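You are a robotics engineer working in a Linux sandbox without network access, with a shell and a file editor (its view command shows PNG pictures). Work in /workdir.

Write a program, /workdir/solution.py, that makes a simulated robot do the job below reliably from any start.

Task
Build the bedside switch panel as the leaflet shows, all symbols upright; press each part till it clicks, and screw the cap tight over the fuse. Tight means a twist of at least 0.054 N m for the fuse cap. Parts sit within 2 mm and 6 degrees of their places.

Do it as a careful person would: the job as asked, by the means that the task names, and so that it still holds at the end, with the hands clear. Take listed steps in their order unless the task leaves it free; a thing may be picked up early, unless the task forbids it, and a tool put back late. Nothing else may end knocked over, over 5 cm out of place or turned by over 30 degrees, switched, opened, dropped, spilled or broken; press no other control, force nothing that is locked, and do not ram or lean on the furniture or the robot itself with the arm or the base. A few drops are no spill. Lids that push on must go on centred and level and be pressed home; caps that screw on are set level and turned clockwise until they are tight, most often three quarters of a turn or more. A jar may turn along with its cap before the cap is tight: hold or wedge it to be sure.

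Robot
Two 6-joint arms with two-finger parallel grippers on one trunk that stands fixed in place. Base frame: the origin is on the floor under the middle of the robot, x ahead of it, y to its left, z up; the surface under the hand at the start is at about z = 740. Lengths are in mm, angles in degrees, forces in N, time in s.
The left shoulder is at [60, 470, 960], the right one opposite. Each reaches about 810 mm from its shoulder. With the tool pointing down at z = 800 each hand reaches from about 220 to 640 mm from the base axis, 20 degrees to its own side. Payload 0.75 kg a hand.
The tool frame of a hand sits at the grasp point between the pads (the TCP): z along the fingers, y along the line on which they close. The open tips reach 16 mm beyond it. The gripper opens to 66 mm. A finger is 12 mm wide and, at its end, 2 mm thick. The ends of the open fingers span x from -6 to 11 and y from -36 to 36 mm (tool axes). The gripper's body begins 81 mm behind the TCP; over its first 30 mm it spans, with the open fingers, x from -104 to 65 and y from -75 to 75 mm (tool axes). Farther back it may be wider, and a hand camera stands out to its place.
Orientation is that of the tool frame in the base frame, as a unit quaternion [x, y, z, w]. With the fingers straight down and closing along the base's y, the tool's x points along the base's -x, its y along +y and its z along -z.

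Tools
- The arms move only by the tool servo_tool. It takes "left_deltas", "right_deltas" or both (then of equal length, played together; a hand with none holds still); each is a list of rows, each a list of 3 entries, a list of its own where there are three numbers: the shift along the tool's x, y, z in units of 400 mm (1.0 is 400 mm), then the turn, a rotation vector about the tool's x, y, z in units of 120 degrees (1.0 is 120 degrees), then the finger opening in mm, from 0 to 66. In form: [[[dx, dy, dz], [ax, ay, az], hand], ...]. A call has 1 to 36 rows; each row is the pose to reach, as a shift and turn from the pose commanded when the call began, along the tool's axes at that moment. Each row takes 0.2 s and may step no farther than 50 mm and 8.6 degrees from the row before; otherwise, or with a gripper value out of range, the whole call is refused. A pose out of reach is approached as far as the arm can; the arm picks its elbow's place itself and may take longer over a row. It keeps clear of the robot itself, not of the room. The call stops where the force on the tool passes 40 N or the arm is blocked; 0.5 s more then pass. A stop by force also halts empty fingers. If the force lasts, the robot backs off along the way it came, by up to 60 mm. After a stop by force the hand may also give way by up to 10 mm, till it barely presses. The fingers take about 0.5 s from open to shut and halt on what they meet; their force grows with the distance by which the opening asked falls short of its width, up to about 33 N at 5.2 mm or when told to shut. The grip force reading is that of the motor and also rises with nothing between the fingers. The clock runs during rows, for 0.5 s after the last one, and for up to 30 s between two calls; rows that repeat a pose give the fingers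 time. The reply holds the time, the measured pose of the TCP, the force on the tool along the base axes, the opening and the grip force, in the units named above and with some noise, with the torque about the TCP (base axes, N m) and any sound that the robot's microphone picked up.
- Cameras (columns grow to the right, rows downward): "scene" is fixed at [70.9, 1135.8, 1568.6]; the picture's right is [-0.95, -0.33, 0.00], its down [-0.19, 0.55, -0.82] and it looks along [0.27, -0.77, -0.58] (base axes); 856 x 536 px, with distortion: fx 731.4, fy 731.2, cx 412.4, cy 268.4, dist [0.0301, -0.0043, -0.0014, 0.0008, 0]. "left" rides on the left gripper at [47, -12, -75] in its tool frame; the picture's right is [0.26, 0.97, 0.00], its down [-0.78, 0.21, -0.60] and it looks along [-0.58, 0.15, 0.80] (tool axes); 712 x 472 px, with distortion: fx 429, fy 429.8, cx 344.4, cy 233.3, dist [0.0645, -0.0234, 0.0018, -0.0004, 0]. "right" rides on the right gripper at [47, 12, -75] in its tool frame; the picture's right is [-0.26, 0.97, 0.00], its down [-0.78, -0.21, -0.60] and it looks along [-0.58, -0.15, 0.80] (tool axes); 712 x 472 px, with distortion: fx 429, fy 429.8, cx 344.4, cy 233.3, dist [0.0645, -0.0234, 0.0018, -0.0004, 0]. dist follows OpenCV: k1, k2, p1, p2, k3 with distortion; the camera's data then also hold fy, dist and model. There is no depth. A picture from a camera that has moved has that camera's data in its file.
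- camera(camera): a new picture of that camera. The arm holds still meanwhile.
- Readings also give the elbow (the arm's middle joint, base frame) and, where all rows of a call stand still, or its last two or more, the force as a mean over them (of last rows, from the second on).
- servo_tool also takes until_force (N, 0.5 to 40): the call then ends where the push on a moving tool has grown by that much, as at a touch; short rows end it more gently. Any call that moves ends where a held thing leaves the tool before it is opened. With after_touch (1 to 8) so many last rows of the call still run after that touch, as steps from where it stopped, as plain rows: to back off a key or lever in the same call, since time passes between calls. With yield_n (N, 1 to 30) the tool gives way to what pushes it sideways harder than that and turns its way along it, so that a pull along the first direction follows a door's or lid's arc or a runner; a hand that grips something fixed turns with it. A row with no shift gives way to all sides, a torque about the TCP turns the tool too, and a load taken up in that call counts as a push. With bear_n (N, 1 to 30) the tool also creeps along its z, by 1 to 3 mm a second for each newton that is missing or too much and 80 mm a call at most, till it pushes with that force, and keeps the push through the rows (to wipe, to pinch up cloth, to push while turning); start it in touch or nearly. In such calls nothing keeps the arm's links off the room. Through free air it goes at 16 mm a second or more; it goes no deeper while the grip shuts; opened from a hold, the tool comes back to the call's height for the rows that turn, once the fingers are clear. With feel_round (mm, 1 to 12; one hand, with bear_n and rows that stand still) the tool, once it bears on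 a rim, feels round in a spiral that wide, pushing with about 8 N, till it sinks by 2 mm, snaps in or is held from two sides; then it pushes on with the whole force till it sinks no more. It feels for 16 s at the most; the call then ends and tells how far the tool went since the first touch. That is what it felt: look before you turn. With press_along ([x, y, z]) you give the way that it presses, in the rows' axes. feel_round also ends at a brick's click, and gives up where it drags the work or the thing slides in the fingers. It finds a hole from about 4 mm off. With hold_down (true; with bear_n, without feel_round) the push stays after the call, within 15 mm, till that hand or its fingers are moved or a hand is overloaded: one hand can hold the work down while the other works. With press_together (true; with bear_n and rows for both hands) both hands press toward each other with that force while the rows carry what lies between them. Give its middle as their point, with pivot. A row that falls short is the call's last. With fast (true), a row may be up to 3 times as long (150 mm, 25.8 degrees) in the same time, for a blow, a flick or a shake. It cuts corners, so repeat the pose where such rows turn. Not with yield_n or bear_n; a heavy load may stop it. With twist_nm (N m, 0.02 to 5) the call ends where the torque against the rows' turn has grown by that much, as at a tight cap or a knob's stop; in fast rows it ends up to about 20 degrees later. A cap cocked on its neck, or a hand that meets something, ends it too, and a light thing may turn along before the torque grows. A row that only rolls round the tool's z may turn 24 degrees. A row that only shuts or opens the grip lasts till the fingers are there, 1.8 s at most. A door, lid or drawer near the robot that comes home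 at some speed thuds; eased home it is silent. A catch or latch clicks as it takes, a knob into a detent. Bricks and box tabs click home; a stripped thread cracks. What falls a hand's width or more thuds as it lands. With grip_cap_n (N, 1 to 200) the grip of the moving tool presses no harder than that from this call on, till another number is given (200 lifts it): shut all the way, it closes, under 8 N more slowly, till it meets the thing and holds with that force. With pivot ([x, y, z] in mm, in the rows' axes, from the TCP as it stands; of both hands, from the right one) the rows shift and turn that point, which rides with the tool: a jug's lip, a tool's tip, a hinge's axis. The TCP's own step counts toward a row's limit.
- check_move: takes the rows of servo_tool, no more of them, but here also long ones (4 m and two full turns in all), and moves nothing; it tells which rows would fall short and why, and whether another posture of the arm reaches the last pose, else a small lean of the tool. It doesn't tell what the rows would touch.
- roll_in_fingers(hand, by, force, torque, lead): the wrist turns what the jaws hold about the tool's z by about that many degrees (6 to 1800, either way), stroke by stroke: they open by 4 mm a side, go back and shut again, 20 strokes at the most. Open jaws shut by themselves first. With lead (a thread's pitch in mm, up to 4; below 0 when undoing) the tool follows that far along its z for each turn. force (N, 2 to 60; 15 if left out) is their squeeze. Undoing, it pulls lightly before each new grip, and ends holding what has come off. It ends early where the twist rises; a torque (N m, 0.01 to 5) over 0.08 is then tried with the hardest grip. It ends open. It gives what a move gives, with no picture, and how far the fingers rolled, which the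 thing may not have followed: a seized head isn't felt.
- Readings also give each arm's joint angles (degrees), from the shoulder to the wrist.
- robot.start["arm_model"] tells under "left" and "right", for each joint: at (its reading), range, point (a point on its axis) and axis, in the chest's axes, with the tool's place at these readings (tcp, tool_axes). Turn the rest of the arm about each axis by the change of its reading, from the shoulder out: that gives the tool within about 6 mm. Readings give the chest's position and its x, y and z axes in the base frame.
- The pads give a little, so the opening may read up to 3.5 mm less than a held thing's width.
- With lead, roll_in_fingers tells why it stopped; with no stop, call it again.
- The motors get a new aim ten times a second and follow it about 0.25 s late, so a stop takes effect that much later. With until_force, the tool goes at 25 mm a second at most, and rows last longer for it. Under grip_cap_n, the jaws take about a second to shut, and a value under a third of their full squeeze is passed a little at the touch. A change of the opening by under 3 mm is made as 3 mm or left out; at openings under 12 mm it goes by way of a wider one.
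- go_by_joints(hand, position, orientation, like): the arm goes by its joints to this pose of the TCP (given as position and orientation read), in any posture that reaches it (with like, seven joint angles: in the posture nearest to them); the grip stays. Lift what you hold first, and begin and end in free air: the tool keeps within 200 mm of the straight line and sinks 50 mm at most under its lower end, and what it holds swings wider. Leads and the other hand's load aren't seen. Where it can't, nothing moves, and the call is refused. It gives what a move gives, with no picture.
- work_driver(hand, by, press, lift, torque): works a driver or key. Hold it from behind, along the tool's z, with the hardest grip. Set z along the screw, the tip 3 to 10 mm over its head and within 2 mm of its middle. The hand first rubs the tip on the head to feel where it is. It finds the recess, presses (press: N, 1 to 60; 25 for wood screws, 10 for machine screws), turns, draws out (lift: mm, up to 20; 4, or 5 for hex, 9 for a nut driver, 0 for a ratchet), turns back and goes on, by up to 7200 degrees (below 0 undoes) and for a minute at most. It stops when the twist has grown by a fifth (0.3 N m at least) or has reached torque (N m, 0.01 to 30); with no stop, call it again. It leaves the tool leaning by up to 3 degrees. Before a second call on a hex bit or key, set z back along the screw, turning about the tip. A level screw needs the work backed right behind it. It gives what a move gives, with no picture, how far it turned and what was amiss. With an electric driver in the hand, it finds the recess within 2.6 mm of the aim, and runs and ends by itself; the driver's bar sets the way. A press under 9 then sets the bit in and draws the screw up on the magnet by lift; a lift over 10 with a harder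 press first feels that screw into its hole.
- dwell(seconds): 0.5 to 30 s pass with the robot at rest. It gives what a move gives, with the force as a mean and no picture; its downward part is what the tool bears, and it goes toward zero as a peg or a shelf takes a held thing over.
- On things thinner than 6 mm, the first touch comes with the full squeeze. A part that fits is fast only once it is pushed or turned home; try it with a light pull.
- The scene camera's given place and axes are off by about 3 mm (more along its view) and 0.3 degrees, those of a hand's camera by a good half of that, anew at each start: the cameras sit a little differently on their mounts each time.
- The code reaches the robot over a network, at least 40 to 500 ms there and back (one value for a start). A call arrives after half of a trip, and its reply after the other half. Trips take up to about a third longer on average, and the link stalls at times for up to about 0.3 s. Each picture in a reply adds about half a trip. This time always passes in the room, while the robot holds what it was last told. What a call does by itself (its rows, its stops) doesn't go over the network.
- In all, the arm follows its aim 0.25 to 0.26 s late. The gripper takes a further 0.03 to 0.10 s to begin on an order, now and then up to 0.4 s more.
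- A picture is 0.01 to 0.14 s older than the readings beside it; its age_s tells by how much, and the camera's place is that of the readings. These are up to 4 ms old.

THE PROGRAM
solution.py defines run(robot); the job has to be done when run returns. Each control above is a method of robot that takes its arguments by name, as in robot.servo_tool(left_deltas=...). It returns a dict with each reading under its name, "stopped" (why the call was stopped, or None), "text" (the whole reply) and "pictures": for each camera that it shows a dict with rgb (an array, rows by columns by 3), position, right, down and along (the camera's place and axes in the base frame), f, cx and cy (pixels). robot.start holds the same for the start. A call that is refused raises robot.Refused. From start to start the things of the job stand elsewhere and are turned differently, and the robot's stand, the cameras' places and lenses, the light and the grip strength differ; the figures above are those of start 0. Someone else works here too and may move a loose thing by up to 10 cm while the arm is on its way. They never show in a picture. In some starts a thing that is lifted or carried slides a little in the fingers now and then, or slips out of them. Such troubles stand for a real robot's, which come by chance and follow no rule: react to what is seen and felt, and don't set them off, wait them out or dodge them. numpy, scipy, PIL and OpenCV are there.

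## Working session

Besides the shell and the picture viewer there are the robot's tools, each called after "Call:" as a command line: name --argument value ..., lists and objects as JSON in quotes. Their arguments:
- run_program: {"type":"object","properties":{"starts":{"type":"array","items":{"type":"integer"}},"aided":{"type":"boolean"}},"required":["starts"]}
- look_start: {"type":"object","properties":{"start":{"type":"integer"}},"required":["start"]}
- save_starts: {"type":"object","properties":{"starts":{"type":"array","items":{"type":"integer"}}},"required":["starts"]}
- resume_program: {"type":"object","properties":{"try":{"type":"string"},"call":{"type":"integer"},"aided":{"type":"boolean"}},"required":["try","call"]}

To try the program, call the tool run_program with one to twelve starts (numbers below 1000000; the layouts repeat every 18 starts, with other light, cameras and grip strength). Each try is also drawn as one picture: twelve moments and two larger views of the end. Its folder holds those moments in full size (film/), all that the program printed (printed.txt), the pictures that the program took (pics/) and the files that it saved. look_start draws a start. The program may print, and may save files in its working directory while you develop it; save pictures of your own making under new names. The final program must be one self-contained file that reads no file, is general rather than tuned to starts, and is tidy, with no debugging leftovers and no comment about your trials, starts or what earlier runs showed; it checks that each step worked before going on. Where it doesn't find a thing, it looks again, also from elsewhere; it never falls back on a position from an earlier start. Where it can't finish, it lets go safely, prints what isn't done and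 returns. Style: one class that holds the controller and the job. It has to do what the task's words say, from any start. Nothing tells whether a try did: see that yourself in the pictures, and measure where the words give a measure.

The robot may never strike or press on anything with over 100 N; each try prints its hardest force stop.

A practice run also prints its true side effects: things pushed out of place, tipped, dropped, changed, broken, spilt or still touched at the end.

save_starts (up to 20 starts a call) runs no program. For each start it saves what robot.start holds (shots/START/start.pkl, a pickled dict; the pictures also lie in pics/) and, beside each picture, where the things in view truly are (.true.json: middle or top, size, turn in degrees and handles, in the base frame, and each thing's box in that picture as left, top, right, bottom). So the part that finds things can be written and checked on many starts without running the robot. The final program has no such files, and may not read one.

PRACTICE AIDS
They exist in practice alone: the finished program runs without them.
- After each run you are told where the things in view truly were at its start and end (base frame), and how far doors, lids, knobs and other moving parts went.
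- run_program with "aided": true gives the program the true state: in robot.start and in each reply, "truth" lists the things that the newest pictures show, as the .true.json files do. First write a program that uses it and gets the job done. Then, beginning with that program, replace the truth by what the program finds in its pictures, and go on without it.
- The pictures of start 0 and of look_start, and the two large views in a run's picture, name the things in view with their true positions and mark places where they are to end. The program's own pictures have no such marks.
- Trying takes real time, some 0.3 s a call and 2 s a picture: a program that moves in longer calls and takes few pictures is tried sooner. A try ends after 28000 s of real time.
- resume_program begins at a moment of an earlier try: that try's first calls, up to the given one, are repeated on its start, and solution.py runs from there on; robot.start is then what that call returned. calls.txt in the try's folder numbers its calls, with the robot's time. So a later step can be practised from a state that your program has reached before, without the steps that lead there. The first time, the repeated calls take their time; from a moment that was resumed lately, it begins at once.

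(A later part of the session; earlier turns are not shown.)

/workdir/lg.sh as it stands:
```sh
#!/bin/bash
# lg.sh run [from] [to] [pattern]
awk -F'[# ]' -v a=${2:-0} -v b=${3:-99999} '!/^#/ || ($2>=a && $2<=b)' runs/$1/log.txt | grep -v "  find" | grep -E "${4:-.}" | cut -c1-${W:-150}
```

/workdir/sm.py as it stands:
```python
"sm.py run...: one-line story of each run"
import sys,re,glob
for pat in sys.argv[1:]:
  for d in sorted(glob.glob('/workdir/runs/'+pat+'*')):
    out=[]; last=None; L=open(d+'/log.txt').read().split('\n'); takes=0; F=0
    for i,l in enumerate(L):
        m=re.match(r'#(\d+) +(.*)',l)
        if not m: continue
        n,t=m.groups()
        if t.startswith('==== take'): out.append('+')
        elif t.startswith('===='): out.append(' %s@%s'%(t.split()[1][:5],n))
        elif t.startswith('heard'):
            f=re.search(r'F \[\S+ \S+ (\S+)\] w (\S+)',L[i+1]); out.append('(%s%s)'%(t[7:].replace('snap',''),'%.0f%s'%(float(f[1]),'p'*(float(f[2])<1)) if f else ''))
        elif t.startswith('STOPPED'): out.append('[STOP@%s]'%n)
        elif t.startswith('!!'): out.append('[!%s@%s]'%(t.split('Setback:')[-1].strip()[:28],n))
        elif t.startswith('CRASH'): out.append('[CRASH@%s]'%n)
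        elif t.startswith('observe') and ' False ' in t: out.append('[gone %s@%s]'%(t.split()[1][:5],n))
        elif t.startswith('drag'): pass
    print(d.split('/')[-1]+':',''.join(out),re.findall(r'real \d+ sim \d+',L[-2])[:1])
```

Call:
run_program --starts '[15,7,9,10]' --aided true

```text
start 15: the program ran to its end; ended at 1757 s after 1057 calls; force stops 3, the hardest at 41 N; side effects: none; picture: runs/067_start15/film.png
truly, at the start (base frame, mm): switch panel base middle [570.0, 150.0, 766.0], turned -87.0 degrees; fuse middle [409.0, -204.0, 756.0], turned -93.0 degrees; grid frame middle [547.0, 384.0, 745.0], turned -166.0 degrees; light switch middle [421.0, 200.0, 751.0], turned 23.0 degrees; light switch middle [360.0, -311.0, 751.0], turned 129.0 degrees; lamp switch middle [367.0, 301.0, 751.0], turned -128.0 degrees; cooling switch middle [354.0, -98.0, 751.0], turned 169.0 degrees; fan regulator middle [413.0, 17.0, 761.0], turned -123.0 degrees; socket module middle [345.0, 223.0, 755.0], turned -10.0 degrees; charger module middle [425.0, -99.0, 751.0], turned 128.0 degrees; privacy switch middle [331.0, 385.0, 751.0], turned -149.0 degrees; housekeeping switch middle [360.0, 120.0, 751.0], turned 26.0 degrees; fuse holder middle [328.0, -32.0, 751.0], turned 94.0 degrees; fuse cap middle [542.0, -80.0, 748.0], turned -162.0 degrees; cover plate middle [587.0, -120.0, 745.0], turned -72.0 degrees; regulator knob middle [554.0, -6.0, 747.0], turned 146.0 degrees
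truly, at the end (base frame, mm): switch panel base middle [367.0, 26.0, 766.0], turned -93.0 degrees; light switch middle [404.0, 58.0, 795.0], turned -93.0 degrees; light switch middle [405.0, 81.0, 795.0], turned -93.0 degrees; lamp switch middle [402.0, 36.0, 795.0], turned -92.0 degrees; cooling switch middle [401.0, 13.0, 795.0], turned -93.0 degrees; fan regulator middle [400.0, -21.0, 798.0], turned -93.0 degrees; socket module middle [334.0, 73.0, 793.0], turned -93.0 degrees; charger module middle [333.0, 39.0, 793.0], turned -93.0 degrees; privacy switch middle [331.0, 17.0, 795.0], turned -93.0 degrees; housekeeping switch middle [330.0, -6.0, 795.0], turned -92.0 degrees; fuse holder middle [329.0, -28.0, 795.0], turned -93.0 degrees; fuse cap middle [329.0, -28.0, 818.0], turned 71.0 degrees; cover plate middle [367.0, 26.0, 799.0], turned -93.0 degrees; regulator knob middle [400.0, -21.0, 816.0], turned -125.0 degrees; vane middle [377.0, -482.0, 778.0], turned -90.0 degrees; vane middle [377.0, -438.0, 778.0], turned -90.0 degrees
truly, parts that move: breakfast box left front ear turns from 90 (shut) to 0 (open) degrees: -0 at the start, -0 to -0 on the way, -0 at the end
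base there is no way to take it
base the knob lies in its way
base the knob lies in its way
base the knob lies in its way
frame the panel is not as it was
knob there is no way to take it
knob there is no way to take it
The panel is built.

start 7: the program ran to its end; ended at 1771 s after 1146 calls; force stops 0; side effects: none; picture: runs/067_start7/film.png
truly, at the start (base frame, mm): switch panel base middle [600.0, -77.0, 766.0], turned -88.0 degrees; fuse middle [418.0, -411.0, 756.0], turned -72.0 degrees; grid frame middle [566.0, 184.0, 745.0], turned 130.0 degrees; light switch middle [317.0, 103.0, 751.0], turned 95.0 degrees; light switch middle [348.0, -322.0, 751.0], turned -111.0 degrees; lamp switch middle [390.0, 104.0, 751.0], turned 98.0 degrees; cooling switch middle [332.0, 31.0, 751.0], turned 0.0 degrees; fan regulator middle [329.0, -209.0, 761.0], turned 126.0 degrees; socket module middle [323.0, -36.0, 755.0], turned -92.0 degrees; charger module middle [437.0, -164.0, 751.0], turned 83.0 degrees; privacy switch middle [407.0, -24.0, 751.0], turned 106.0 degrees; housekeeping switch middle [421.0, -98.0, 751.0], turned 121.0 degrees; fuse holder middle [389.0, 181.0, 751.0], turned -41.0 degrees; fuse cap middle [558.0, -222.0, 748.0], turned -115.0 degrees; cover plate middle [606.0, -339.0, 745.0], turned -117.0 degrees; regulator knob middle [542.0, -332.0, 757.0], turned -112.0 degrees
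truly, at the end (base frame, mm): switch panel base middle [382.0, -65.0, 766.0], turned -84.0 degrees; fuse middle [353.0, -125.0, 811.0], turned -58.0 degrees; grid frame middle [382.0, -65.0, 793.0], turned -84.0 degrees; light switch middle [413.0, -28.0, 795.0], turned -84.0 degrees; lamp switch middle [415.0, -50.0, 795.0], turned -84.0 degrees; cooling switch middle [418.0, -73.0, 795.0], turned -84.0 degrees; fan regulator middle [421.0, -106.0, 798.0], turned -84.0 degrees; housekeeping switch middle [351.0, -103.0, 795.0], turned -84.0 degrees; fuse holder middle [353.0, -125.0, 795.0], turned -84.0 degrees; fuse cap middle [353.0, -125.0, 818.0], turned 29.0 degrees; cover plate middle [382.0, -65.0, 799.0], turned -84.0 degrees; breakfast box left front ear middle [362.0, 508.0, 741.0], turned to -0.0 degrees (shut 90.0, open 0.0); vane middle [377.0, -638.0, 778.0], turned -90.0 degrees; fuse block middle [376.0, -424.0, 745.0], turned -71.0 degrees; breakfast box left side middle [362.0, 620.0, 741.0], turned to 0.0 degrees (shut 90.0, open 0.0); vane middle [377.0, -682.0, 778.0], turned -90.0 degrees
truly, parts that move: breakfast box left front ear turns from 90 (shut) to 0 (open) degrees: -0 at the start, -0 to -0 on the way, -0 at the end; breakfast box left side turns from 90 (shut) to 0 (open) degrees: 0 at the start, 0 to 0 on the way, 0 at the end
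frame there is no way to take it
frame the fingers missed it
The panel is built.

start 9: the program ran to its end; ended at 1263 s after 764 calls; force stops 0; side effects: none; picture: runs/067_start9/film.png
truly, at the start (base frame, mm): switch panel base middle [601.0, 118.0, 766.0], turned -84.0 degrees; fuse middle [432.0, -238.0, 756.0], turned -92.0 degrees; grid frame middle [613.0, 367.0, 745.0], turned 84.0 degrees; light switch middle [436.0, 296.0, 751.0], turned 26.0 degrees; light switch middle [347.0, 8.0, 751.0], turned -107.0 degrees; lamp switch middle [474.0, 376.0, 751.0], turned 86.0 degrees; cooling switch middle [464.0, -100.0, 751.0], turned -17.0 degrees; fan regulator middle [445.0, 32.0, 761.0], turned -90.0 degrees; socket module middle [320.0, 404.0, 755.0], turned -20.0 degrees; charger module middle [457.0, 116.0, 751.0], turned -97.0 degrees; privacy switch middle [401.0, 428.0, 751.0], turned 49.0 degrees; housekeeping switch middle [422.0, 210.0, 751.0], turned -96.0 degrees; fuse holder middle [375.0, -77.0, 751.0], turned 171.0 degrees; fuse cap middle [528.0, -35.0, 749.0], turned -179.0 degrees; cover plate middle [609.0, -174.0, 745.0], turned -76.0 degrees; regulator knob middle [370.0, -169.0, 747.0], turned 106.0 degrees
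truly, at the end (base frame, mm): switch panel base middle [362.0, 14.0, 766.0], turned -89.0 degrees; grid frame middle [362.0, 14.0, 793.0], turned -89.0 degrees; light switch middle [396.0, 48.0, 795.0], turned -89.0 degrees; light switch middle [396.0, 71.0, 795.0], turned -89.0 degrees; lamp switch middle [397.0, 26.0, 795.0], turned -90.0 degrees; cooling switch middle [397.0, 3.0, 795.0], turned -90.0 degrees; fan regulator middle [397.0, -30.0, 798.0], turned -90.0 degrees; socket module middle [326.0, 59.0, 793.0], turned -89.0 degrees; charger module middle [327.0, 25.0, 793.0], turned -89.0 degrees; privacy switch middle [327.0, 2.0, 795.0], turned -89.0 degrees; housekeeping switch middle [327.0, -20.0, 795.0], turned -89.0 degrees; fuse holder middle [328.0, -43.0, 795.0], turned -89.0 degrees; fuse cap middle [328.0, -43.0, 818.0], turned -138.0 degrees; cover plate middle [362.0, 14.0, 799.0], turned -89.0 degrees; regulator knob middle [397.0, -30.0, 816.0], turned 71.0 degrees; vane middle [377.0, -482.0, 778.0], turned -90.0 degrees
truly, parts that move: breakfast box inner wall turns from 90 (shut) to 0 (open) degrees: -0 at the start, -0 to -0 on the way, -0 at the end
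The panel is built.

start 10: the program ran to its end; ended at 1310 s after 772 calls; force stops 0; side effects: none; picture: runs/067_start10/film.png
truly, at the start (base frame, mm): switch panel base middle [526.0, 156.0, 766.0], turned -92.0 degrees; fuse middle [352.0, -134.0, 756.0], turned -86.0 degrees; grid frame middle [496.0, 383.0, 745.0], turned -88.0 degrees; light switch middle [380.0, 134.0, 751.0], turned 153.0 degrees; light switch middle [370.0, -22.0, 757.0], turned -76.0 degrees; lamp switch middle [332.0, 425.0, 751.0], turned 168.0 degrees; cooling switch middle [351.0, 211.0, 751.0], turned 138.0 degrees; fan regulator middle [359.0, 42.0, 761.0], turned 173.0 degrees; socket module middle [507.0, 531.0, 755.0], turned -2.0 degrees; charger module middle [339.0, -216.0, 751.0], turned -159.0 degrees; privacy switch middle [290.0, 509.0, 751.0], turned 48.0 degrees; housekeeping switch middle [286.0, 72.0, 751.0], turned 96.0 degrees; fuse holder middle [278.0, -53.0, 751.0], turned 166.0 degrees; fuse cap middle [369.0, -71.0, 749.0], turned 9.0 degrees; cover plate middle [515.0, -134.0, 745.0], turned -82.0 degrees; regulator knob middle [608.0, -135.0, 751.0], turned 82.0 degrees
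truly, at the end (base frame, mm): switch panel base middle [348.0, 85.0, 766.0], turned -92.0 degrees; fuse middle [352.0, -134.0, 756.0], turned -86.0 degrees; grid frame middle [348.0, 85.0, 794.0], turned -93.0 degrees; light switch middle [373.0, 380.0, 751.0], turned 80.0 degrees; light switch middle [298.0, 351.0, 758.0], turned 179.0 degrees; lamp switch middle [332.0, 425.0, 751.0], turned 168.0 degrees; cooling switch middle [358.0, 305.0, 751.0], turned -141.0 degrees; fan regulator middle [299.0, 277.0, 761.0], turned 120.0 degrees; socket module middle [507.0, 531.0, 755.0], turned -2.0 degrees; charger module middle [339.0, -216.0, 751.0], turned -159.0 degrees; privacy switch middle [290.0, 509.0, 751.0], turned 48.0 degrees; housekeeping switch middle [397.0, -204.0, 751.0], turned 139.0 degrees; fuse holder middle [395.0, -308.0, 751.0], turned -81.0 degrees; fuse cap middle [369.0, -71.0, 749.0], turned 9.0 degrees; cover plate middle [515.0, -134.0, 745.0], turned -82.0 degrees; regulator knob middle [608.0, -135.0, 751.0], turned 82.0 degrees
frame it lies askew
frame it lies askew
frame it lies askew
frame it lies askew
frame it lies askew
frame it lies askew
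frame it lies askew
Not fitted: frame, light, light, lamp, cooling, regulator, socket, charger, privacy, housekeeping, holder, cover, fuse, cap, knob
```

```bash
cd /workdir; python3 sm.py 067; grep FINAL runs/067*/log.txt; wc -l src/*.py
```

```text
067_start10:  surve@0 base@67++++++ frame@185 inser@193[!it lies askew@291][!it lies askew@371][!it lies askew@454][!it lies askew@535][!it lies askew@613][!it lies askew@692][!it lies askew@770] clear@770 end@772 end@772 ['real 1485 sim 1310']
067_start15:  surve@0 base@67++++++++[gone knob@188][!there is no way to take it@199]+[!the knob lies in its way@209]+[!the knob lies in its way@219]+[!the knob lies in its way@229]+ frame@271 inser@280[!the panel is not as it was@284]+ inser@366(20) light@382++ inser@413(18) light@429 inser@435(33p) lamp@463++ inser@495(23) cooli@511 inser@517(21) regul@534 inser@540(15) socke@557 inser@563(25) charg@581++ inser@616(22) priva@633++ inser@662(19) house@677 inser@686(17) holde@701 inser@710(28) cover@728 inser@737(23p) fuse@775 inser@784 cap@799+ inser@820[STOP@829] turn@829 knob@961[!there is no way to take it@961]+[!there is no way to take it@968]++ inser@994(33p)(pop) press@1022[STOP@1034][STOP@1042](16p) clear@1052 end@1057 end@1057 ['real 2408 sim 1756']
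067_start7:  surve@0 base@67+++++++ frame@210[gone frame@212][!there is no way to take it@260]+[!the fingers missed it@280]+[gone frame@282]+ inser@312(26p) light@341++ inser@379(27p) light@408[gone light@410]++ inser@489(25p) lamp@518++ inser@550(16) cooli@566 inser@575(26p) regul@605 inser@613(18) socke@628 inser@636(33p) charg@665+ inser@684(28p) priva@713+ inser@734(22) house@749+ inser@769(36p) holde@801++ inser@838(24p) cover@865+ inser@886(24p) fuse@926 inser@932 cap@949+ inser@968 turn@976 knob@1109 inser@1116(22p) clear@1142 end@1146 end@1146 ['real 2354 sim 1771']
067_start9:  surve@0 base@67+++++++ frame@197 inser@205(20) light@221 inser@228(23) light@246++ inser@276(22) lamp@293+ inser@312(19) cooli@327 inser@333(26) regul@352 inser@359(29p) socke@389 inser@396(20) charg@412+ inser@431(17) priva@448+ inser@465(26) house@482 inser@489(27) holde@504+ inser@525(20) cover@542 inser@549(26p) fuse@576 inser@581 cap@594 inser@601 turn@610 knob@740 inser@746(17) clear@760 end@764 end@764 ['real 1714 sim 1263']
runs/067_start15/log.txt:#1055 FINAL ['fuse unseen']
runs/067_start7/log.txt:#1144 FINAL []
runs/067_start9/log.txt:#762 FINAL []
   190 src/a_geometry.py
   259 src/b_shapes.py
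   120 src/c_optics.py
    30 src/d_0init.py
   147 src/d_motion.py
    62 src/e_look.py
    62 src/f_fit.py
    59 src/g_calibrate.py
   206 src/h_search.py
    64 src/i_map.py
   129 src/j_plan.py
   315 src/k_handle.py
   366 src/l_job.py
  2009 total
```

```bash
cd /workdir; cat src/l_job.py
```

```text
    # ------------------------------------------------------------ fitting the parts

    def see_panel(self, pictures, part):
        """Takes the panel's pose from pictures in which a part hides some of it. False if too little shows."""
        fit = self.fit(self.panel, pictures, NEAR, others=[part], reach=7)
        if fit.count >= 60 and fit.share < 0.5:
            self.panel.checked = False
            raise Setback('the panel is not as it was')
        self.seen = fit.pose if fit.count >= 60 else self.panel.pose
        self.panel.pose = shift(*self.seen[:2, 3], TABLE) @ turn('z', heading(self.seen))
        return fit.count >= 60

    def peek(self, hand, picture):
        """Looks at the panel from aside, past a held part that hides it in a picture, and comes back."""
        held, start = self.arms[hand].held, self.tool(hand)
        moves = np.array([shift(*move) for move in product(range(-120, 121, 60), range(-120, 121, 60), (30, 70))])
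        moves = moves[np.isfinite(self.effort(hand, moves @ start))]
        shown = [len(self.seen_edges(picture, move @ self.camera(picture), self.panel, self.panel.pose,
                                     [Record(shape=held.shape, pose=move @ held.pose)])) for move in moves]
        self.travel(hand, moves[np.argmax(np.minimum(shown, 150) - norm(moves[:, :3, 3], axis=1) / 4)] @ start)
        self.see_panel([self.snap(hand)], held)
        self.travel(hand, start)

    def choose_seat(self, hand):
        """The pose on the panel that suits the arm best for the held part; for the cap, one that leaves it a turn."""
        arm = self.arms[hand]
        seats = self.seats(arm.held, np.eye(4))
        poses = self.panel.pose @ seats @ arm.grip
        q = self.angles(hand, poses)
        way = abs(q[:, 5] - 120 * SIDE[hand]) / 50 if arm.held.kind == 'cap' else abs(q - arm.q).sum(-1) / 1000
        cost = np.nan_to_num(self.effort(hand, poses) + way, nan=np.inf, posinf=np.inf)
        if not np.isfinite(cost.min()):
            raise Setback('its seat is out of reach')
        return seats[cost.argmin()]

    def sink(self, hand, tool):
        """Lowers the held part gently to a pose, wiggling it if it catches. False if it stays above."""
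        self.slide(hand, tool, step=1.5, push=0)
        for down, across in WIGGLES.get(self.arms[hand].held.kind, WIGGLES['module']):
            above = self.miss(hand, tool)[2]
            if above > 2.7 and down > 3:
                self.wiggle(hand, tool, down, across)
            elif above > 2.7:
                self.wiggle(hand, shift(z=above - 0.5) @ tool, down, across)
                self.slide(hand, tool, step=1.5, push=0)
        return self.miss(hand, tool)[2] <= 2.7

    def enter(self, hand, seat):
        """Lowers the held part into its seat, anew if it catches. Gives the tool's pose for the seat."""
        arm = self.arms[hand]
        hover, stages, depths = STAGES.get(arm.held.kind, STAGES['module'])
        self.travel(hand, shift(z=hover) @ self.panel.pose @ seat @ arm.grip)
        inward = unit((shoulder(hand) - centre(arm.held)) * [1, 1, 0])
        for near, aside in AIMS[:None if arm.held.kind in ROUND else 8]:
            picture = self.check_hold(hand)
            if not self.see_panel([picture], arm.held):
                self.peek(hand, picture)
            tool = self.seen @ seat @ arm.grip
            aim = shift(*(near * inward + aside * np.cross(Z, inward))) @ tool
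            if all(self.settle(hand, shift(z=height) @ aim, 0.6, 3, step=4) and self.miss(hand, aim)[2] < height + 3
                   for height in stages) and all(self.sink(hand, shift(z=height) @ aim) for height in depths):
                return shift(*self.miss(hand, tool)[:2] / 2) @ tool
            self.slide(hand, shift(z=hover - self.miss(hand, aim)[2]) @ self.tool(hand), step=10)
        raise Setback('it does not go in')

    def press(self, hand, tool, limit, rise=5):
        """Presses down toward a pose, harder and harder up to a force, till something clicks. Gives the gap left."""
        arm, snaps = self.arms[hand], self.snaps
        for push in range(2, 60, rise):
            if not self.slide(hand, tool, push=-push * Z, step=4):
                return self.miss(hand, tool)[2]
            if self.snaps > snaps or not 0.4 * push - 4 < arm.force[2] < limit:
                break
        gap = self.miss(hand, tool)[2]
        self.follow(hand, [arm.q] * 4, push=-np.linspace(0.7 * push, 1, 4)[:, None] * Z)
        return gap

    def point_at(self, hand, point):
        """Brings shut fingers over a point of the panel, if need be the other hand's. Gives the hand and its pose."""
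        bearings, leans = (grid.ravel() for grid in np.meshgrid(np.arange(0, 360, 15), (0, -12, 12, 25)))
        for hand, panel in ((hand, self.seen), (self.other(hand), self.panel.pose)):
            poses = shift(z=7 * np.sin(np.radians(abs(leans)))) @ tool_at(apply(panel, point)[0], bearings, leans)
            cost = self.effort(hand, poses) + abs(self.angles(hand, poses) - self.arms[hand].q).sum(-1) / 300
            if np.isfinite(cost).any():
                tool = poses[np.nanargmin(cost + abs(leans) / 20)]
                self.travel(hand, shift(z=26) @ tool, 0)
                self.settle(hand, shift(z=14) @ tool, 1.2, 2, step=7)
                return hand, tool
        raise Setback('that is out of reach')

    def press_on(self, hand, point, limit=40, rise=5, wiggles=(4, 6, 8)):
        """Presses on a point of the panel, wiggling what stands too high there. Gives the gap left."""
        snaps, (hand, tool) = self.snaps, self.point_at(hand, point)
        self.slide(hand, tool, step=3, push=-2 * Z)
        for across in wiggles:
            if self.miss(hand, tool)[2] > 6:
                self.wiggle(hand, shift(z=5) @ tool, 5, across)
        gap = self.miss(hand, tool)[2]
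        if gap <= 6 and self.snaps == snaps:
            gap = self.press(hand, tool, limit, rise)
        self.slide(hand, shift(z=35) @ tool, step=15)
        return gap

    def press_home(self, hand, thing, tries):
        """Presses on a part that stands in its seat till something clicks. False if it stands too high for that."""
        snaps, top = self.snaps, thing.shape.corners[:, 2].max() - 1.6 * (thing.kind in ROCKERS)
        for x, rise in ((0, 5), (0, 13), (45, 13), (-45, 13), (0, 22))[:tries]:
            point = apply(thing.seat, np.array([x * (thing.kind in PLATES), 0, top]))[0]
            if self.snaps == snaps and self.press_on(hand, point, 40, rise, (4, 6, 8) * (thing.kind not in PLATES)) > 6:
                return False
        return True

    def misfit(self, plate, panel):
        """Three points on top of a plate, in the panel's frame, and how far each is from where it belongs."""
        points = prism([(0, 0), (-50, 0), (50, 0)], plate.shape.corners[:, 2].max())
        lying, seats = inv(panel) @ plate.pose, self.seats(plate, np.eye(4))
        at = apply(lying, points)
        return at, at - apply(seats[apart(seats, lying)[1].argmin()], points)

    def square_up(self, hand, plate):
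        """Looks how a plate lies on the panel and drags it with the fingertips till it has sunk into its seat."""
        plate.fallen = True
        for _ in range(7):
            pictures = self.find_aloft(plate, hand, plate.pose)
            if not pictures:
                break
            self.see_panel(pictures, plate)
            at, off = self.misfit(plate, self.seen)
            aside, sunk = norm(off[:, :2], axis=1), off[:, 2].max() < 3.5
            if sunk and aside.max() < 2:
                return
            if aside.max() > 15:
                break
            k = np.argmax(aside + [0.7, 0, 0])
            way = -self.seen[:3, :3] @ (off[k] * [1, 1, 0])
            finger, tool = self.point_at(hand, at[k])
            self.slide(finger, tool, step=3, push=-3 * Z)
            tool = shift(*way + 2.5 * (not sunk) * unit(way)) @ self.tool(finger)
            self.slide(finger, tool, step=0.6, push=4 * (unit(way) - Z))
            self.slide(finger, shift(z=35) @ self.tool(finger), step=15)
        raise Setback('it lies askew')

    def loose(self):
        """How many of the fitted parts have not clicked, or have sprung loose again."""
        return sum(part.fitted and part.kind not in ('fuse', 'cap') for part in self.parts) + self.pops - self.snaps

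    def secure(self):
        """Presses on the fitted parts in turn, the likeliest first, till none is loose."""
        fitted = [part for part in self.parts if part.fitted]
        for thing in fitted[-1:] + fitted[:1] + fitted[-2:0:-1]:
            above = [part for part in fitted if norm(part.seat[:2, 3] - thing.seat[:2, 3]) < 1][-1]
            if self.loose() > 0 and above.kind != 'fuse':
                self.press_home(self.nearer_hand((self.panel.pose @ thing.seat)[:3, 3]), above, 2)

    def rolls(self, hand, tool, way):
        """Poses in which the tool goes round the cap's neck as far as the wrist can; way 1 is clockwise."""
        neck = (self.panel.pose @ self.part('cap').seat)[:3, 3]
        poses = shift(*neck) @ turn('z', -way * np.arange(6, 300, 6)) @ shift(*-neck) @ tool
        return poses[np.minimum.accumulate(np.minimum(self.room(hand, poses) + 4,
                                                      150 - abs(self.angles(hand, poses)[:, 5]))
                                           + 20 * (np.arange(len(poses)) < 3)) > 0]

    def take_cap_anew(self, hand, way):
        """Lets go of the cap on its neck, turns the wrist against the way and takes the cap again."""
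        cap = self.part('cap')
        self.fingers(hand, 34)
        for stage in ('turn', 'centre'):
            self.see_panel([self.snap(hand)], cap)
            tool = tool_at((self.seen @ cap.seat)[:3, 3] + 8 * Z, heading(self.tool(hand)))
            cap.pose = self.panel.pose @ cap.seat
            self.settle(hand, tool, 0.6, 3, step=5)
            if stage == 'turn':
                self.follow(hand, self.angles(hand, np.vstack([tool[None], self.rolls(hand, tool, -way)])))
        if self.fingers(hand, 0) < 10:
            cap.fallen, cap.checked = True, False
            self.release(hand, 66)
            raise Setback('it is not on its neck')
        return tool

    def turn_cap(self, hand, tool, way, most):
        """Turns the cap on its neck by so many degrees, or till it stands firm against two grips running.
        Gives the angle."""
        arm, twists, firm = self.arms[hand], [], 0
        for _ in range(12):
            poses, width, begun = self.rolls(hand, tool, way), arm.width, len(twists)
            for k in range(0, len(poses) - 1, 2):
                pair = shift(z=-way * k / 40) @ poses[k:k + 2]
                free = self.follow(hand, self.angles(hand, pair), push=-3 * Z) and arm.width > width - 1.5
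                twists.append(way * arm.twist)
                if not free or len(twists) > max(8, begun + 2) and np.mean(twists[-3:]) > np.median(twists) + 0.06:
                    firm += 1
                    break
                if 12 * len(twists) > most:
                    return most
            else:
                firm = 0
            if firm == 2:
                break
            tool = self.take_cap_anew(hand, way)
        return 12 * len(twists)

    def screw(self, hand, tool):
        """Screws the cap, which stands on its neck, tight, and feels whether it has come down."""
        arm = self.arms[hand]
        cap, arm.held = arm.held, None
        angle = self.turn_cap(hand, shift(z=3.8) @ tool, 1, 1500)
        self.release(hand, 30)
        cap.pose = self.panel.pose @ cap.seat
        if abs(self.press_on(hand, apply(cap.seat, 19 * Z)[0], 5)) > 2.2:
            self.slide(hand, shift(z=-45) @ self.tool(hand), 34, step=6)
            self.turn_cap(hand, self.take_cap_anew(hand, -1), -1, angle % 1500 + 30)
            arm.held, arm.hold, arm.grip = cap, arm.width, inv(shift(z=4) @ cap.pose) @ self.tool(hand)
            raise Setback('it does not take the thread')

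    def check_fuse(self, hand):
        """Looks whether the fuse stands in its holder: it is light and grey, its holder yellow and the hole dark."""
        fuse = self.part('fuse')
        fuse.pose = self.panel.pose @ fuse.seat
        for view in ((0, -15), (-30, 10), (30, 20)):
            for picture in self.views(hand, centre(fuse), 150, [view]):
                self.see_panel([picture], fuse)
                pixels = project(picture, self.camera(picture), apply(self.seen @ fuse.seat, prism(circle(1), 20, 25)))
                tone = sample(np.float32(picture.tone), pixels[None])[0]
                if ((tone[:, 1] > -0.25) & (tone[:, 2] > -0.6)).mean() > 0.25:
                    return
        fuse.fallen, fuse.checked = True, False
        raise Setback('it is not in its holder')

    def insert(self, thing, hand):
        """Fits the held part."""
        arm, snaps = self.arms[hand], self.snaps
        tool = self.enter(hand, self.choose_seat(hand))
        if thing.kind == 'cap':
            self.screw(hand, tool)
        else:
            if self.snaps == snaps and thing.kind not in ('cover', 'fuse') and norm(arm.grip[:2, 3]) < 50:
                self.press(hand, tool, 22)
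            self.release(hand, arm.width + 9)
        if thing.kind == 'fuse':
            self.check_fuse(hand)
        if self.snaps == snaps and thing.kind not in ('fuse', 'cap'):
            self.finish(thing, hand)
        self.count_in(thing, True)

    def finish(self, thing, hand):
        """Presses home a part that lies at its seat."""
        if thing.kind in PLATES:
            self.square_up(hand, thing)
        self.count_in(thing, True)
        if not self.press_home(hand, thing, 5):
            self.count_in(thing, False)
            raise Setback('it does not go down')

    def count_in(self, thing, fitted):
        """Counts a part that is at its seat as one with the panel, or as loose."""
        thing.pose, thing.fitted, thing.fallen, thing.checked = self.panel.pose @ thing.seat, fitted, not fitted, False
        added = [(colour, apply(part.seat, solid))
                 for part in self.parts if part.fitted for colour, solid in part.shape.solids]
        self.panel.shape = make_shape(*SHAPES['base'].solids, *added, step=4)

    def install(self, thing):
        """Takes a part from where it lies to its seat, changing the grip on the table as often as need be."""
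        if thing.fitted:
            return
        if not self.moored:
            self.bring_base()
        for other in self.parts:
            lost = other.pose is None or other.fallen and not other.checked
            if lost and (other is thing or thing.kind in PLATES and not other.fitted):
                self.relocate(other)
        if thing.kind in PLATES and norm(self.misfit(thing, self.panel.pose)[1][:, :2], axis=1).max() < 12:
            return self.finish(thing, self.nearer_hand(centre(thing)))
        self.unload(thing)
        for _ in range(5):
            plan = self.take(thing, lambda: self.plan(thing))
            if plan.spot is None:
                return self.insert(thing, plan.hand)
            self.put(plan.hand, plan.spot)
        raise Setback('no grip leads to its seat')

    # ------------------------------------------------------------ the job

    def prepare(self):
        """Surveys the table, calibrates both arms on the big parts and finds the small ones."""
        big = [self.panel, self.part('frame'), self.part('cover')]
        pictures = self.survey('right') + self.survey('left')
        for thing in big:
            found = self.search(thing, pictures, (380, 700, -560, 560))
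            if not found:
                raise Setback(f'the {thing.kind} is not to be seen')
            thing.pose = found[0][1]
        self.calibrate_by(pictures, big, rough=True)
        for hand, plate in (('left', big[1]), ('right', big[2])):
            pictures += self.views(hand, centre(plate), 235, ((-75, -10), (-25, 15), (25, -30), (75, -10)))
            pictures += self.views(hand, centre(self.panel), 270, ((0, -10),))
        for _ in range(2):
            good, share = self.calibrate_by(pictures, big)
        if share < 0.75 or min(sum(sighting.hand == hand for sighting in good) for hand in SIDE) < 6:
            raise Setback('the pictures do not agree')
        self.brim = self.find_brim(pictures)
        self.find(self.part('fuse'), pictures, AREA)
        self.share_out(pictures)
        for thing, picture in product(self.parts, pictures):
            if thing.kind in WIDE and thing.pose is not None and not thing.known:
                self.read_face(thing, picture)
        for thing in self.parts:
            thing.known = thing.checked = False
        for thing in big:
            thing.checked = True
        self.carve(pictures)
        for kind in ('knob', 'cap'):
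            self.track_down(self.part(kind), pictures, AREA)
        self.carve(pictures)
        self.keep(good)

    def attempt(self, what, step, *arguments, tries=7):
        """Does a step, starting it again after a setback. False if it never worked."""
        for self.setbacks in range(tries):
            try:
                self.recover()
                step(*arguments)
                return True
            except Exception as setback:
                self.report(what, setback)
        return False

    @staticmethod
    def report(what, setback):
        print(f'{what}: {setback}')

    def recover(self):
        """Makes sure of the panel's place and empties the hands."""
        if self.moored and not self.panel.checked:
            self.relocate(self.panel)
            self.moored = self.part('frame').fitted  # a bare base is pulled back
        for hand, arm in self.arms.items():
            if arm.held:
                self.put_away(hand)
        thing, self.blocked = self.blocked, None
        if thing and thing.pose is not None:
            self.make_room(thing)

    def retire(self):
        for hand in SIDE:
            self.park(hand)

    def run(self):
        ready = bool(self.sightings) or self.attempt('survey', self.prepare, tries=3)
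        ready = ready and (self.moored or self.attempt('base', self.bring_base, tries=12))
        for thing in self.parts:
            loose = self.loose()
            ready = ready and (thing.fitted or self.attempt(thing.kind, self.install, thing))
            if self.loose() > max(loose, 0):
                self.attempt('pressing what is loose', self.secure, tries=2)
        self.attempt('clearing the hands', self.retire, tries=3)
        left = [thing.kind for thing in self.parts if not thing.fitted]
        if left:
            print('Not fitted: ' + ', '.join(left))
        if self.loose() > 0:
            print('A part has not clicked home.')
        elif not left:
            print('The panel is built.')


def run(robot):
    PanelBuilder(robot).run()
```

```bash
cd /workdir; W=190 ./lg.sh 067_start10 185 380
```

```text
#185 calibrate 6 share 1.00 ['[345.8 92.0 0.0] y-91.7 t0.0']
#185 ==== frame real 566 sim 373
#185   plan frame left lean 0 q [11.0 35.0 100.0 -1.0 43.0 -78.0] -> None 0.0s
#188   observe frame True 0.87/381 [492.3 388.6 -0.0] y-87.8 t0.0  moved 0.3 0.0 | true frame d=[-3.7 5.6 0.4] y-88 t0 z740.0
#193 ==== insert frame real 580 sim 392
#195   hold frame w 28.3 0.86/223 [0.2 0.2 -0.1 -0.0 -0.0 -0.1] | true frame d=[0.0 3.6 0.7] y-93 t0 z806.0
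#195   aim 0.60/27 panel moved [0.1 -0.1 0.1 0.1 -0.0 0.1]
#197   aim 0.81/124 panel moved [-0.3 -0.0 -0.0 0.1 -0.0 0.1]
#199     slide push 0.0 miss [0.8 -1.1 -0.9] F [-4.2 5.8 0.3] w 28.3
#200     slide push 0.0 miss [0.8 -0.5 -0.9] F [5.6 -8.0 -4.4] w 28.3
#201     slide push 0.0 miss [0.8 -0.5 -0.5] F [5.5 -6.6 -5.5] w 28.3
#202     slide push 0.0 miss [0.5 -0.7 0.6] F [-0.2 0.6 5.2] w 28.3
#203     slide push 2.0 miss [-0.1 -0.1 1.5] F [-4.7 6.4 6.1] w 28.3
#204     slide push 7.0 miss [0.2 -0.5 1.5] F [-0.6 1.7 12.1] w 28.3
#205     slide push 12.0 miss [0.4 -0.6 1.2] F [-1.5 3.9 20.3] w 28.3
#206     slide push 17.0 miss [0.4 -0.7 1.1] F [-1.3 2.5 23.4] w 28.3
#215   aloft frame True 0.86/1467 off [-0.3 0.0 1.6 -0.1 -0.1 -0.1] | true frame d=[-0.1 3.6 0.0] y-92 t0 z788.0
#215   aim 0.82/75 panel moved [2.2 1.1 -1.3 -0.1 -0.1 -0.2]
#219     slide push 3.0 miss [-1.6 0.7 0.6] F [-3.5 2.8 11.3] w 0.0
#220     slide push 5.655135292273032 miss [-0.5 1.7 0.0] F [-7.7 10.4 6.8] w 0.0
#227   aloft frame True 0.87/1469 off [-1.9 -0.8 1.5 -0.0 -0.1 0.1] | true frame d=[0.2 3.0 -0.1] y-92 t0 z788.0
#227   aim 0.77/95 panel moved [0.5 -0.0 -1.6 0.0 -0.0 -0.0]
#231     slide push 3.0 miss [-0.9 1.6 0.6] F [0.0 -0.8 14.1] w 0.0
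#232     slide push 5.655533480504628 miss [-0.4 1.8 0.2] F [-6.9 10.3 9.1] w 0.0
#239   aloft frame True 0.85/1456 off [-2.2 -0.8 1.8 -0.2 -0.1 0.1] | true frame d=[0.2 2.8 0.2] y-92 t0 z788.0
#239   aim 0.79/84 panel moved [0.3 0.3 -2.2 0.1 0.0 0.0]
#242     slide push 3.0 miss [-2.2 3.8 0.2] F [-7.7 11.0 13.7] w 0.0
#243     slide push 5.656415431557648 miss [1.1 -0.1 0.5] F [-5.3 9.8 5.9] w 0.0
#250   aloft frame True 0.87/1463 off [-2.6 -1.1 1.5 -0.1 -0.1 0.1] | true frame d=[0.1 2.8 -0.0] y-92 t0 z788.0
#250   aim 0.81/68 panel moved [-0.2 -0.4 -1.9 0.0 -0.0 -0.0]
#254     slide push 3.0 miss [0.3 -0.1 0.6] F [-4.1 4.9 15.1] w 0.0
#255     slide push 5.656189048192631 miss [1.9 -1.5 0.4] F [-6.9 12.1 9.5] w 0.0
#262   aloft frame True 0.87/1455 off [-2.1 -0.3 1.4 -0.0 -0.1 0.1] | true frame d=[0.5 3.5 -0.2] y-92 t0 z788.0
#262   aim 0.64/96 panel moved [-0.0 2.1 0.8 0.1 -0.1 -0.4]
#266     slide push 3.0 miss [-2.1 2.0 0.9] F [-1.3 4.4 11.8] w 0.0
#267     slide push 5.650122848149533 miss [-0.6 -0.2 0.1] F [-6.8 6.8 4.6] w 0.0
#274   aloft frame True 0.85/1437 off [-2.2 -2.5 1.7 -0.1 -0.0 0.6] | true frame d=[0.4 3.7 0.1] y-92 t0 z788.0
#274   aim 0.66/67 panel moved [-0.1 -0.8 -1.1 -0.0 0.1 -0.3]
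#277     slide push 3.0 miss [-1.0 1.9 0.6] F [-1.8 2.9 11.8] w 0.0
#278     slide push 5.660420053618918 miss [-0.1 -0.1 -0.1] F [-5.4 8.4 4.1] w 0.0
#285   aloft frame True 0.87/1448 off [-2.0 -1.7 1.8 -0.1 -0.1 0.9] | true frame d=[0.4 3.5 0.2] y-92 t0 z788.0
#285   aim 0.77/63 panel moved [0.3 -0.9 -1.3 -0.0 -0.0 0.8]
#289     slide push 3.0 miss [-1.0 2.1 0.4] F [-2.2 2.3 13.4] w 0.0
#290     slide push 5.656602972332441 miss [0.3 0.3 0.1] F [-6.0 10.0 7.4] w 0.0
#291 !! SETBACK <run_path>.Setback: it lies askew
#297   aloft frame True 0.87/1440 off [-2.2 -0.8 1.3 0.0 -0.1 0.1] | true frame d=[0.4 3.4 -0.3] y-92 t0 z788.0
#297   aim 0.52/79 panel moved [-0.0 1.4 -0.4 0.0 0.1 -0.6]
#300     slide push 3.0 miss [-0.7 1.3 1.0] F [-1.2 2.5 12.6] w 0.0
#301     slide push 5.658500787391665 miss [-0.5 -0.0 -0.0] F [-6.8 8.4 6.4] w 0.0
#308   aloft frame True 0.88/1435 off [-2.0 -2.1 1.6 -0.1 -0.1 0.7] | true frame d=[0.5 3.3 0.1] y-92 t0 z788.0
#308   aim 0.62/74 panel moved [-0.2 -0.1 -0.3 0.1 0.1 -0.4]
#311     slide push 3.0 miss [-0.2 1.3 0.3] F [1.0 -0.5 12.0] w 0.0
#312     slide push 5.657184711604219 miss [0.6 -1.1 0.4] F [-6.0 6.1 2.2] w 0.0
#319   aloft frame True 0.88/1452 off [-1.8 -2.0 1.7 -0.1 -0.1 1.0] | true frame d=[0.5 3.4 0.2] y-92 t0 z788.0
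#319   aim 0.59/70 panel moved [-0.3 0.2 -1.0 0.0 0.1 -0.1]
#322     slide push 3.0 miss [-0.8 1.0 0.4] F [-1.2 3.4 13.1] w 0.0
#323     slide push 5.656308640396408 miss [0.2 -0.2 0.1] F [-6.6 7.6 5.7] w 0.0
#330   aloft frame True 0.87/1441 off [-1.3 -2.1 1.4 0.0 -0.1 1.1] | true frame d=[0.6 3.1 -0.1] y-92 t0 z788.0
#330   aim 0.56/77 panel moved [0.8 0.0 -0.6 -0.0 0.1 0.4]
#333     slide push 3.0 miss [-0.7 0.9 0.9] F [1.4 -0.6 13.8] w 0.0
#334     slide push 5.661518107477541 miss [-0.7 0.9 -0.2] F [-8.7 11.0 8.3] w 0.0
#341   aloft frame True 0.86/1439 off [-1.9 -1.9 1.7 -0.1 -0.1 0.7] | true frame d=[-0.2 3.0 0.1] y-92 t0 z788.0
#341   aim 0.62/98 panel moved [0.8 0.4 2.1 0.1 0.0 0.4]
#345     slide push 3.0 miss [-2.2 1.2 0.5] F [-0.9 0.1 13.0] w 0.0
#346     slide push 5.653683729943091 miss [-0.7 1.3 0.3] F [-7.3 9.1 6.6] w 0.0
#353   aloft frame True 0.86/1447 off [-3.0 -2.5 1.6 -0.1 -0.0 0.4] | true frame d=[-0.4 3.2 0.0] y-92 t0 z788.0
#353   aim 0.53/72 panel moved [-0.1 -0.9 2.4 0.1 0.1 0.3]
#357     slide push 3.0 miss [-0.6 0.4 0.5] F [1.7 -0.1 14.5] w 0.0
#358     slide push 5.658146835643666 miss [-0.3 1.6 0.3] F [-5.7 10.2 7.4] w 0.0
#365   aloft frame True 0.87/1438 off [-2.6 -1.3 1.5 -0.1 -0.2 0.0] | true frame d=[-0.2 2.9 -0.1] y-92 t0 z788.0
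#365   aim 0.54/78 panel moved [-0.5 1.0 -0.2 0.1 0.0 -0.6]
#369     slide push 3.0 miss [-1.3 1.5 0.8] F [-2.0 0.3 10.9] w 0.0
#370     slide push 5.654803701051863 miss [-0.4 0.4 -0.0] F [-8.0 9.5 6.4] w 0.0
#371 !! SETBACK <run_path>.Setback: it lies askew
#377   aloft frame True 0.86/1435 off [-2.2 -2.3 1.7 -0.1 -0.1 0.6] | true frame d=[-0.2 3.0 0.1] y-92 t0 z788.0
#377   aim 0.67/72 panel moved [-0.4 -0.2 -1.0 0.0 0.0 -0.6]
```

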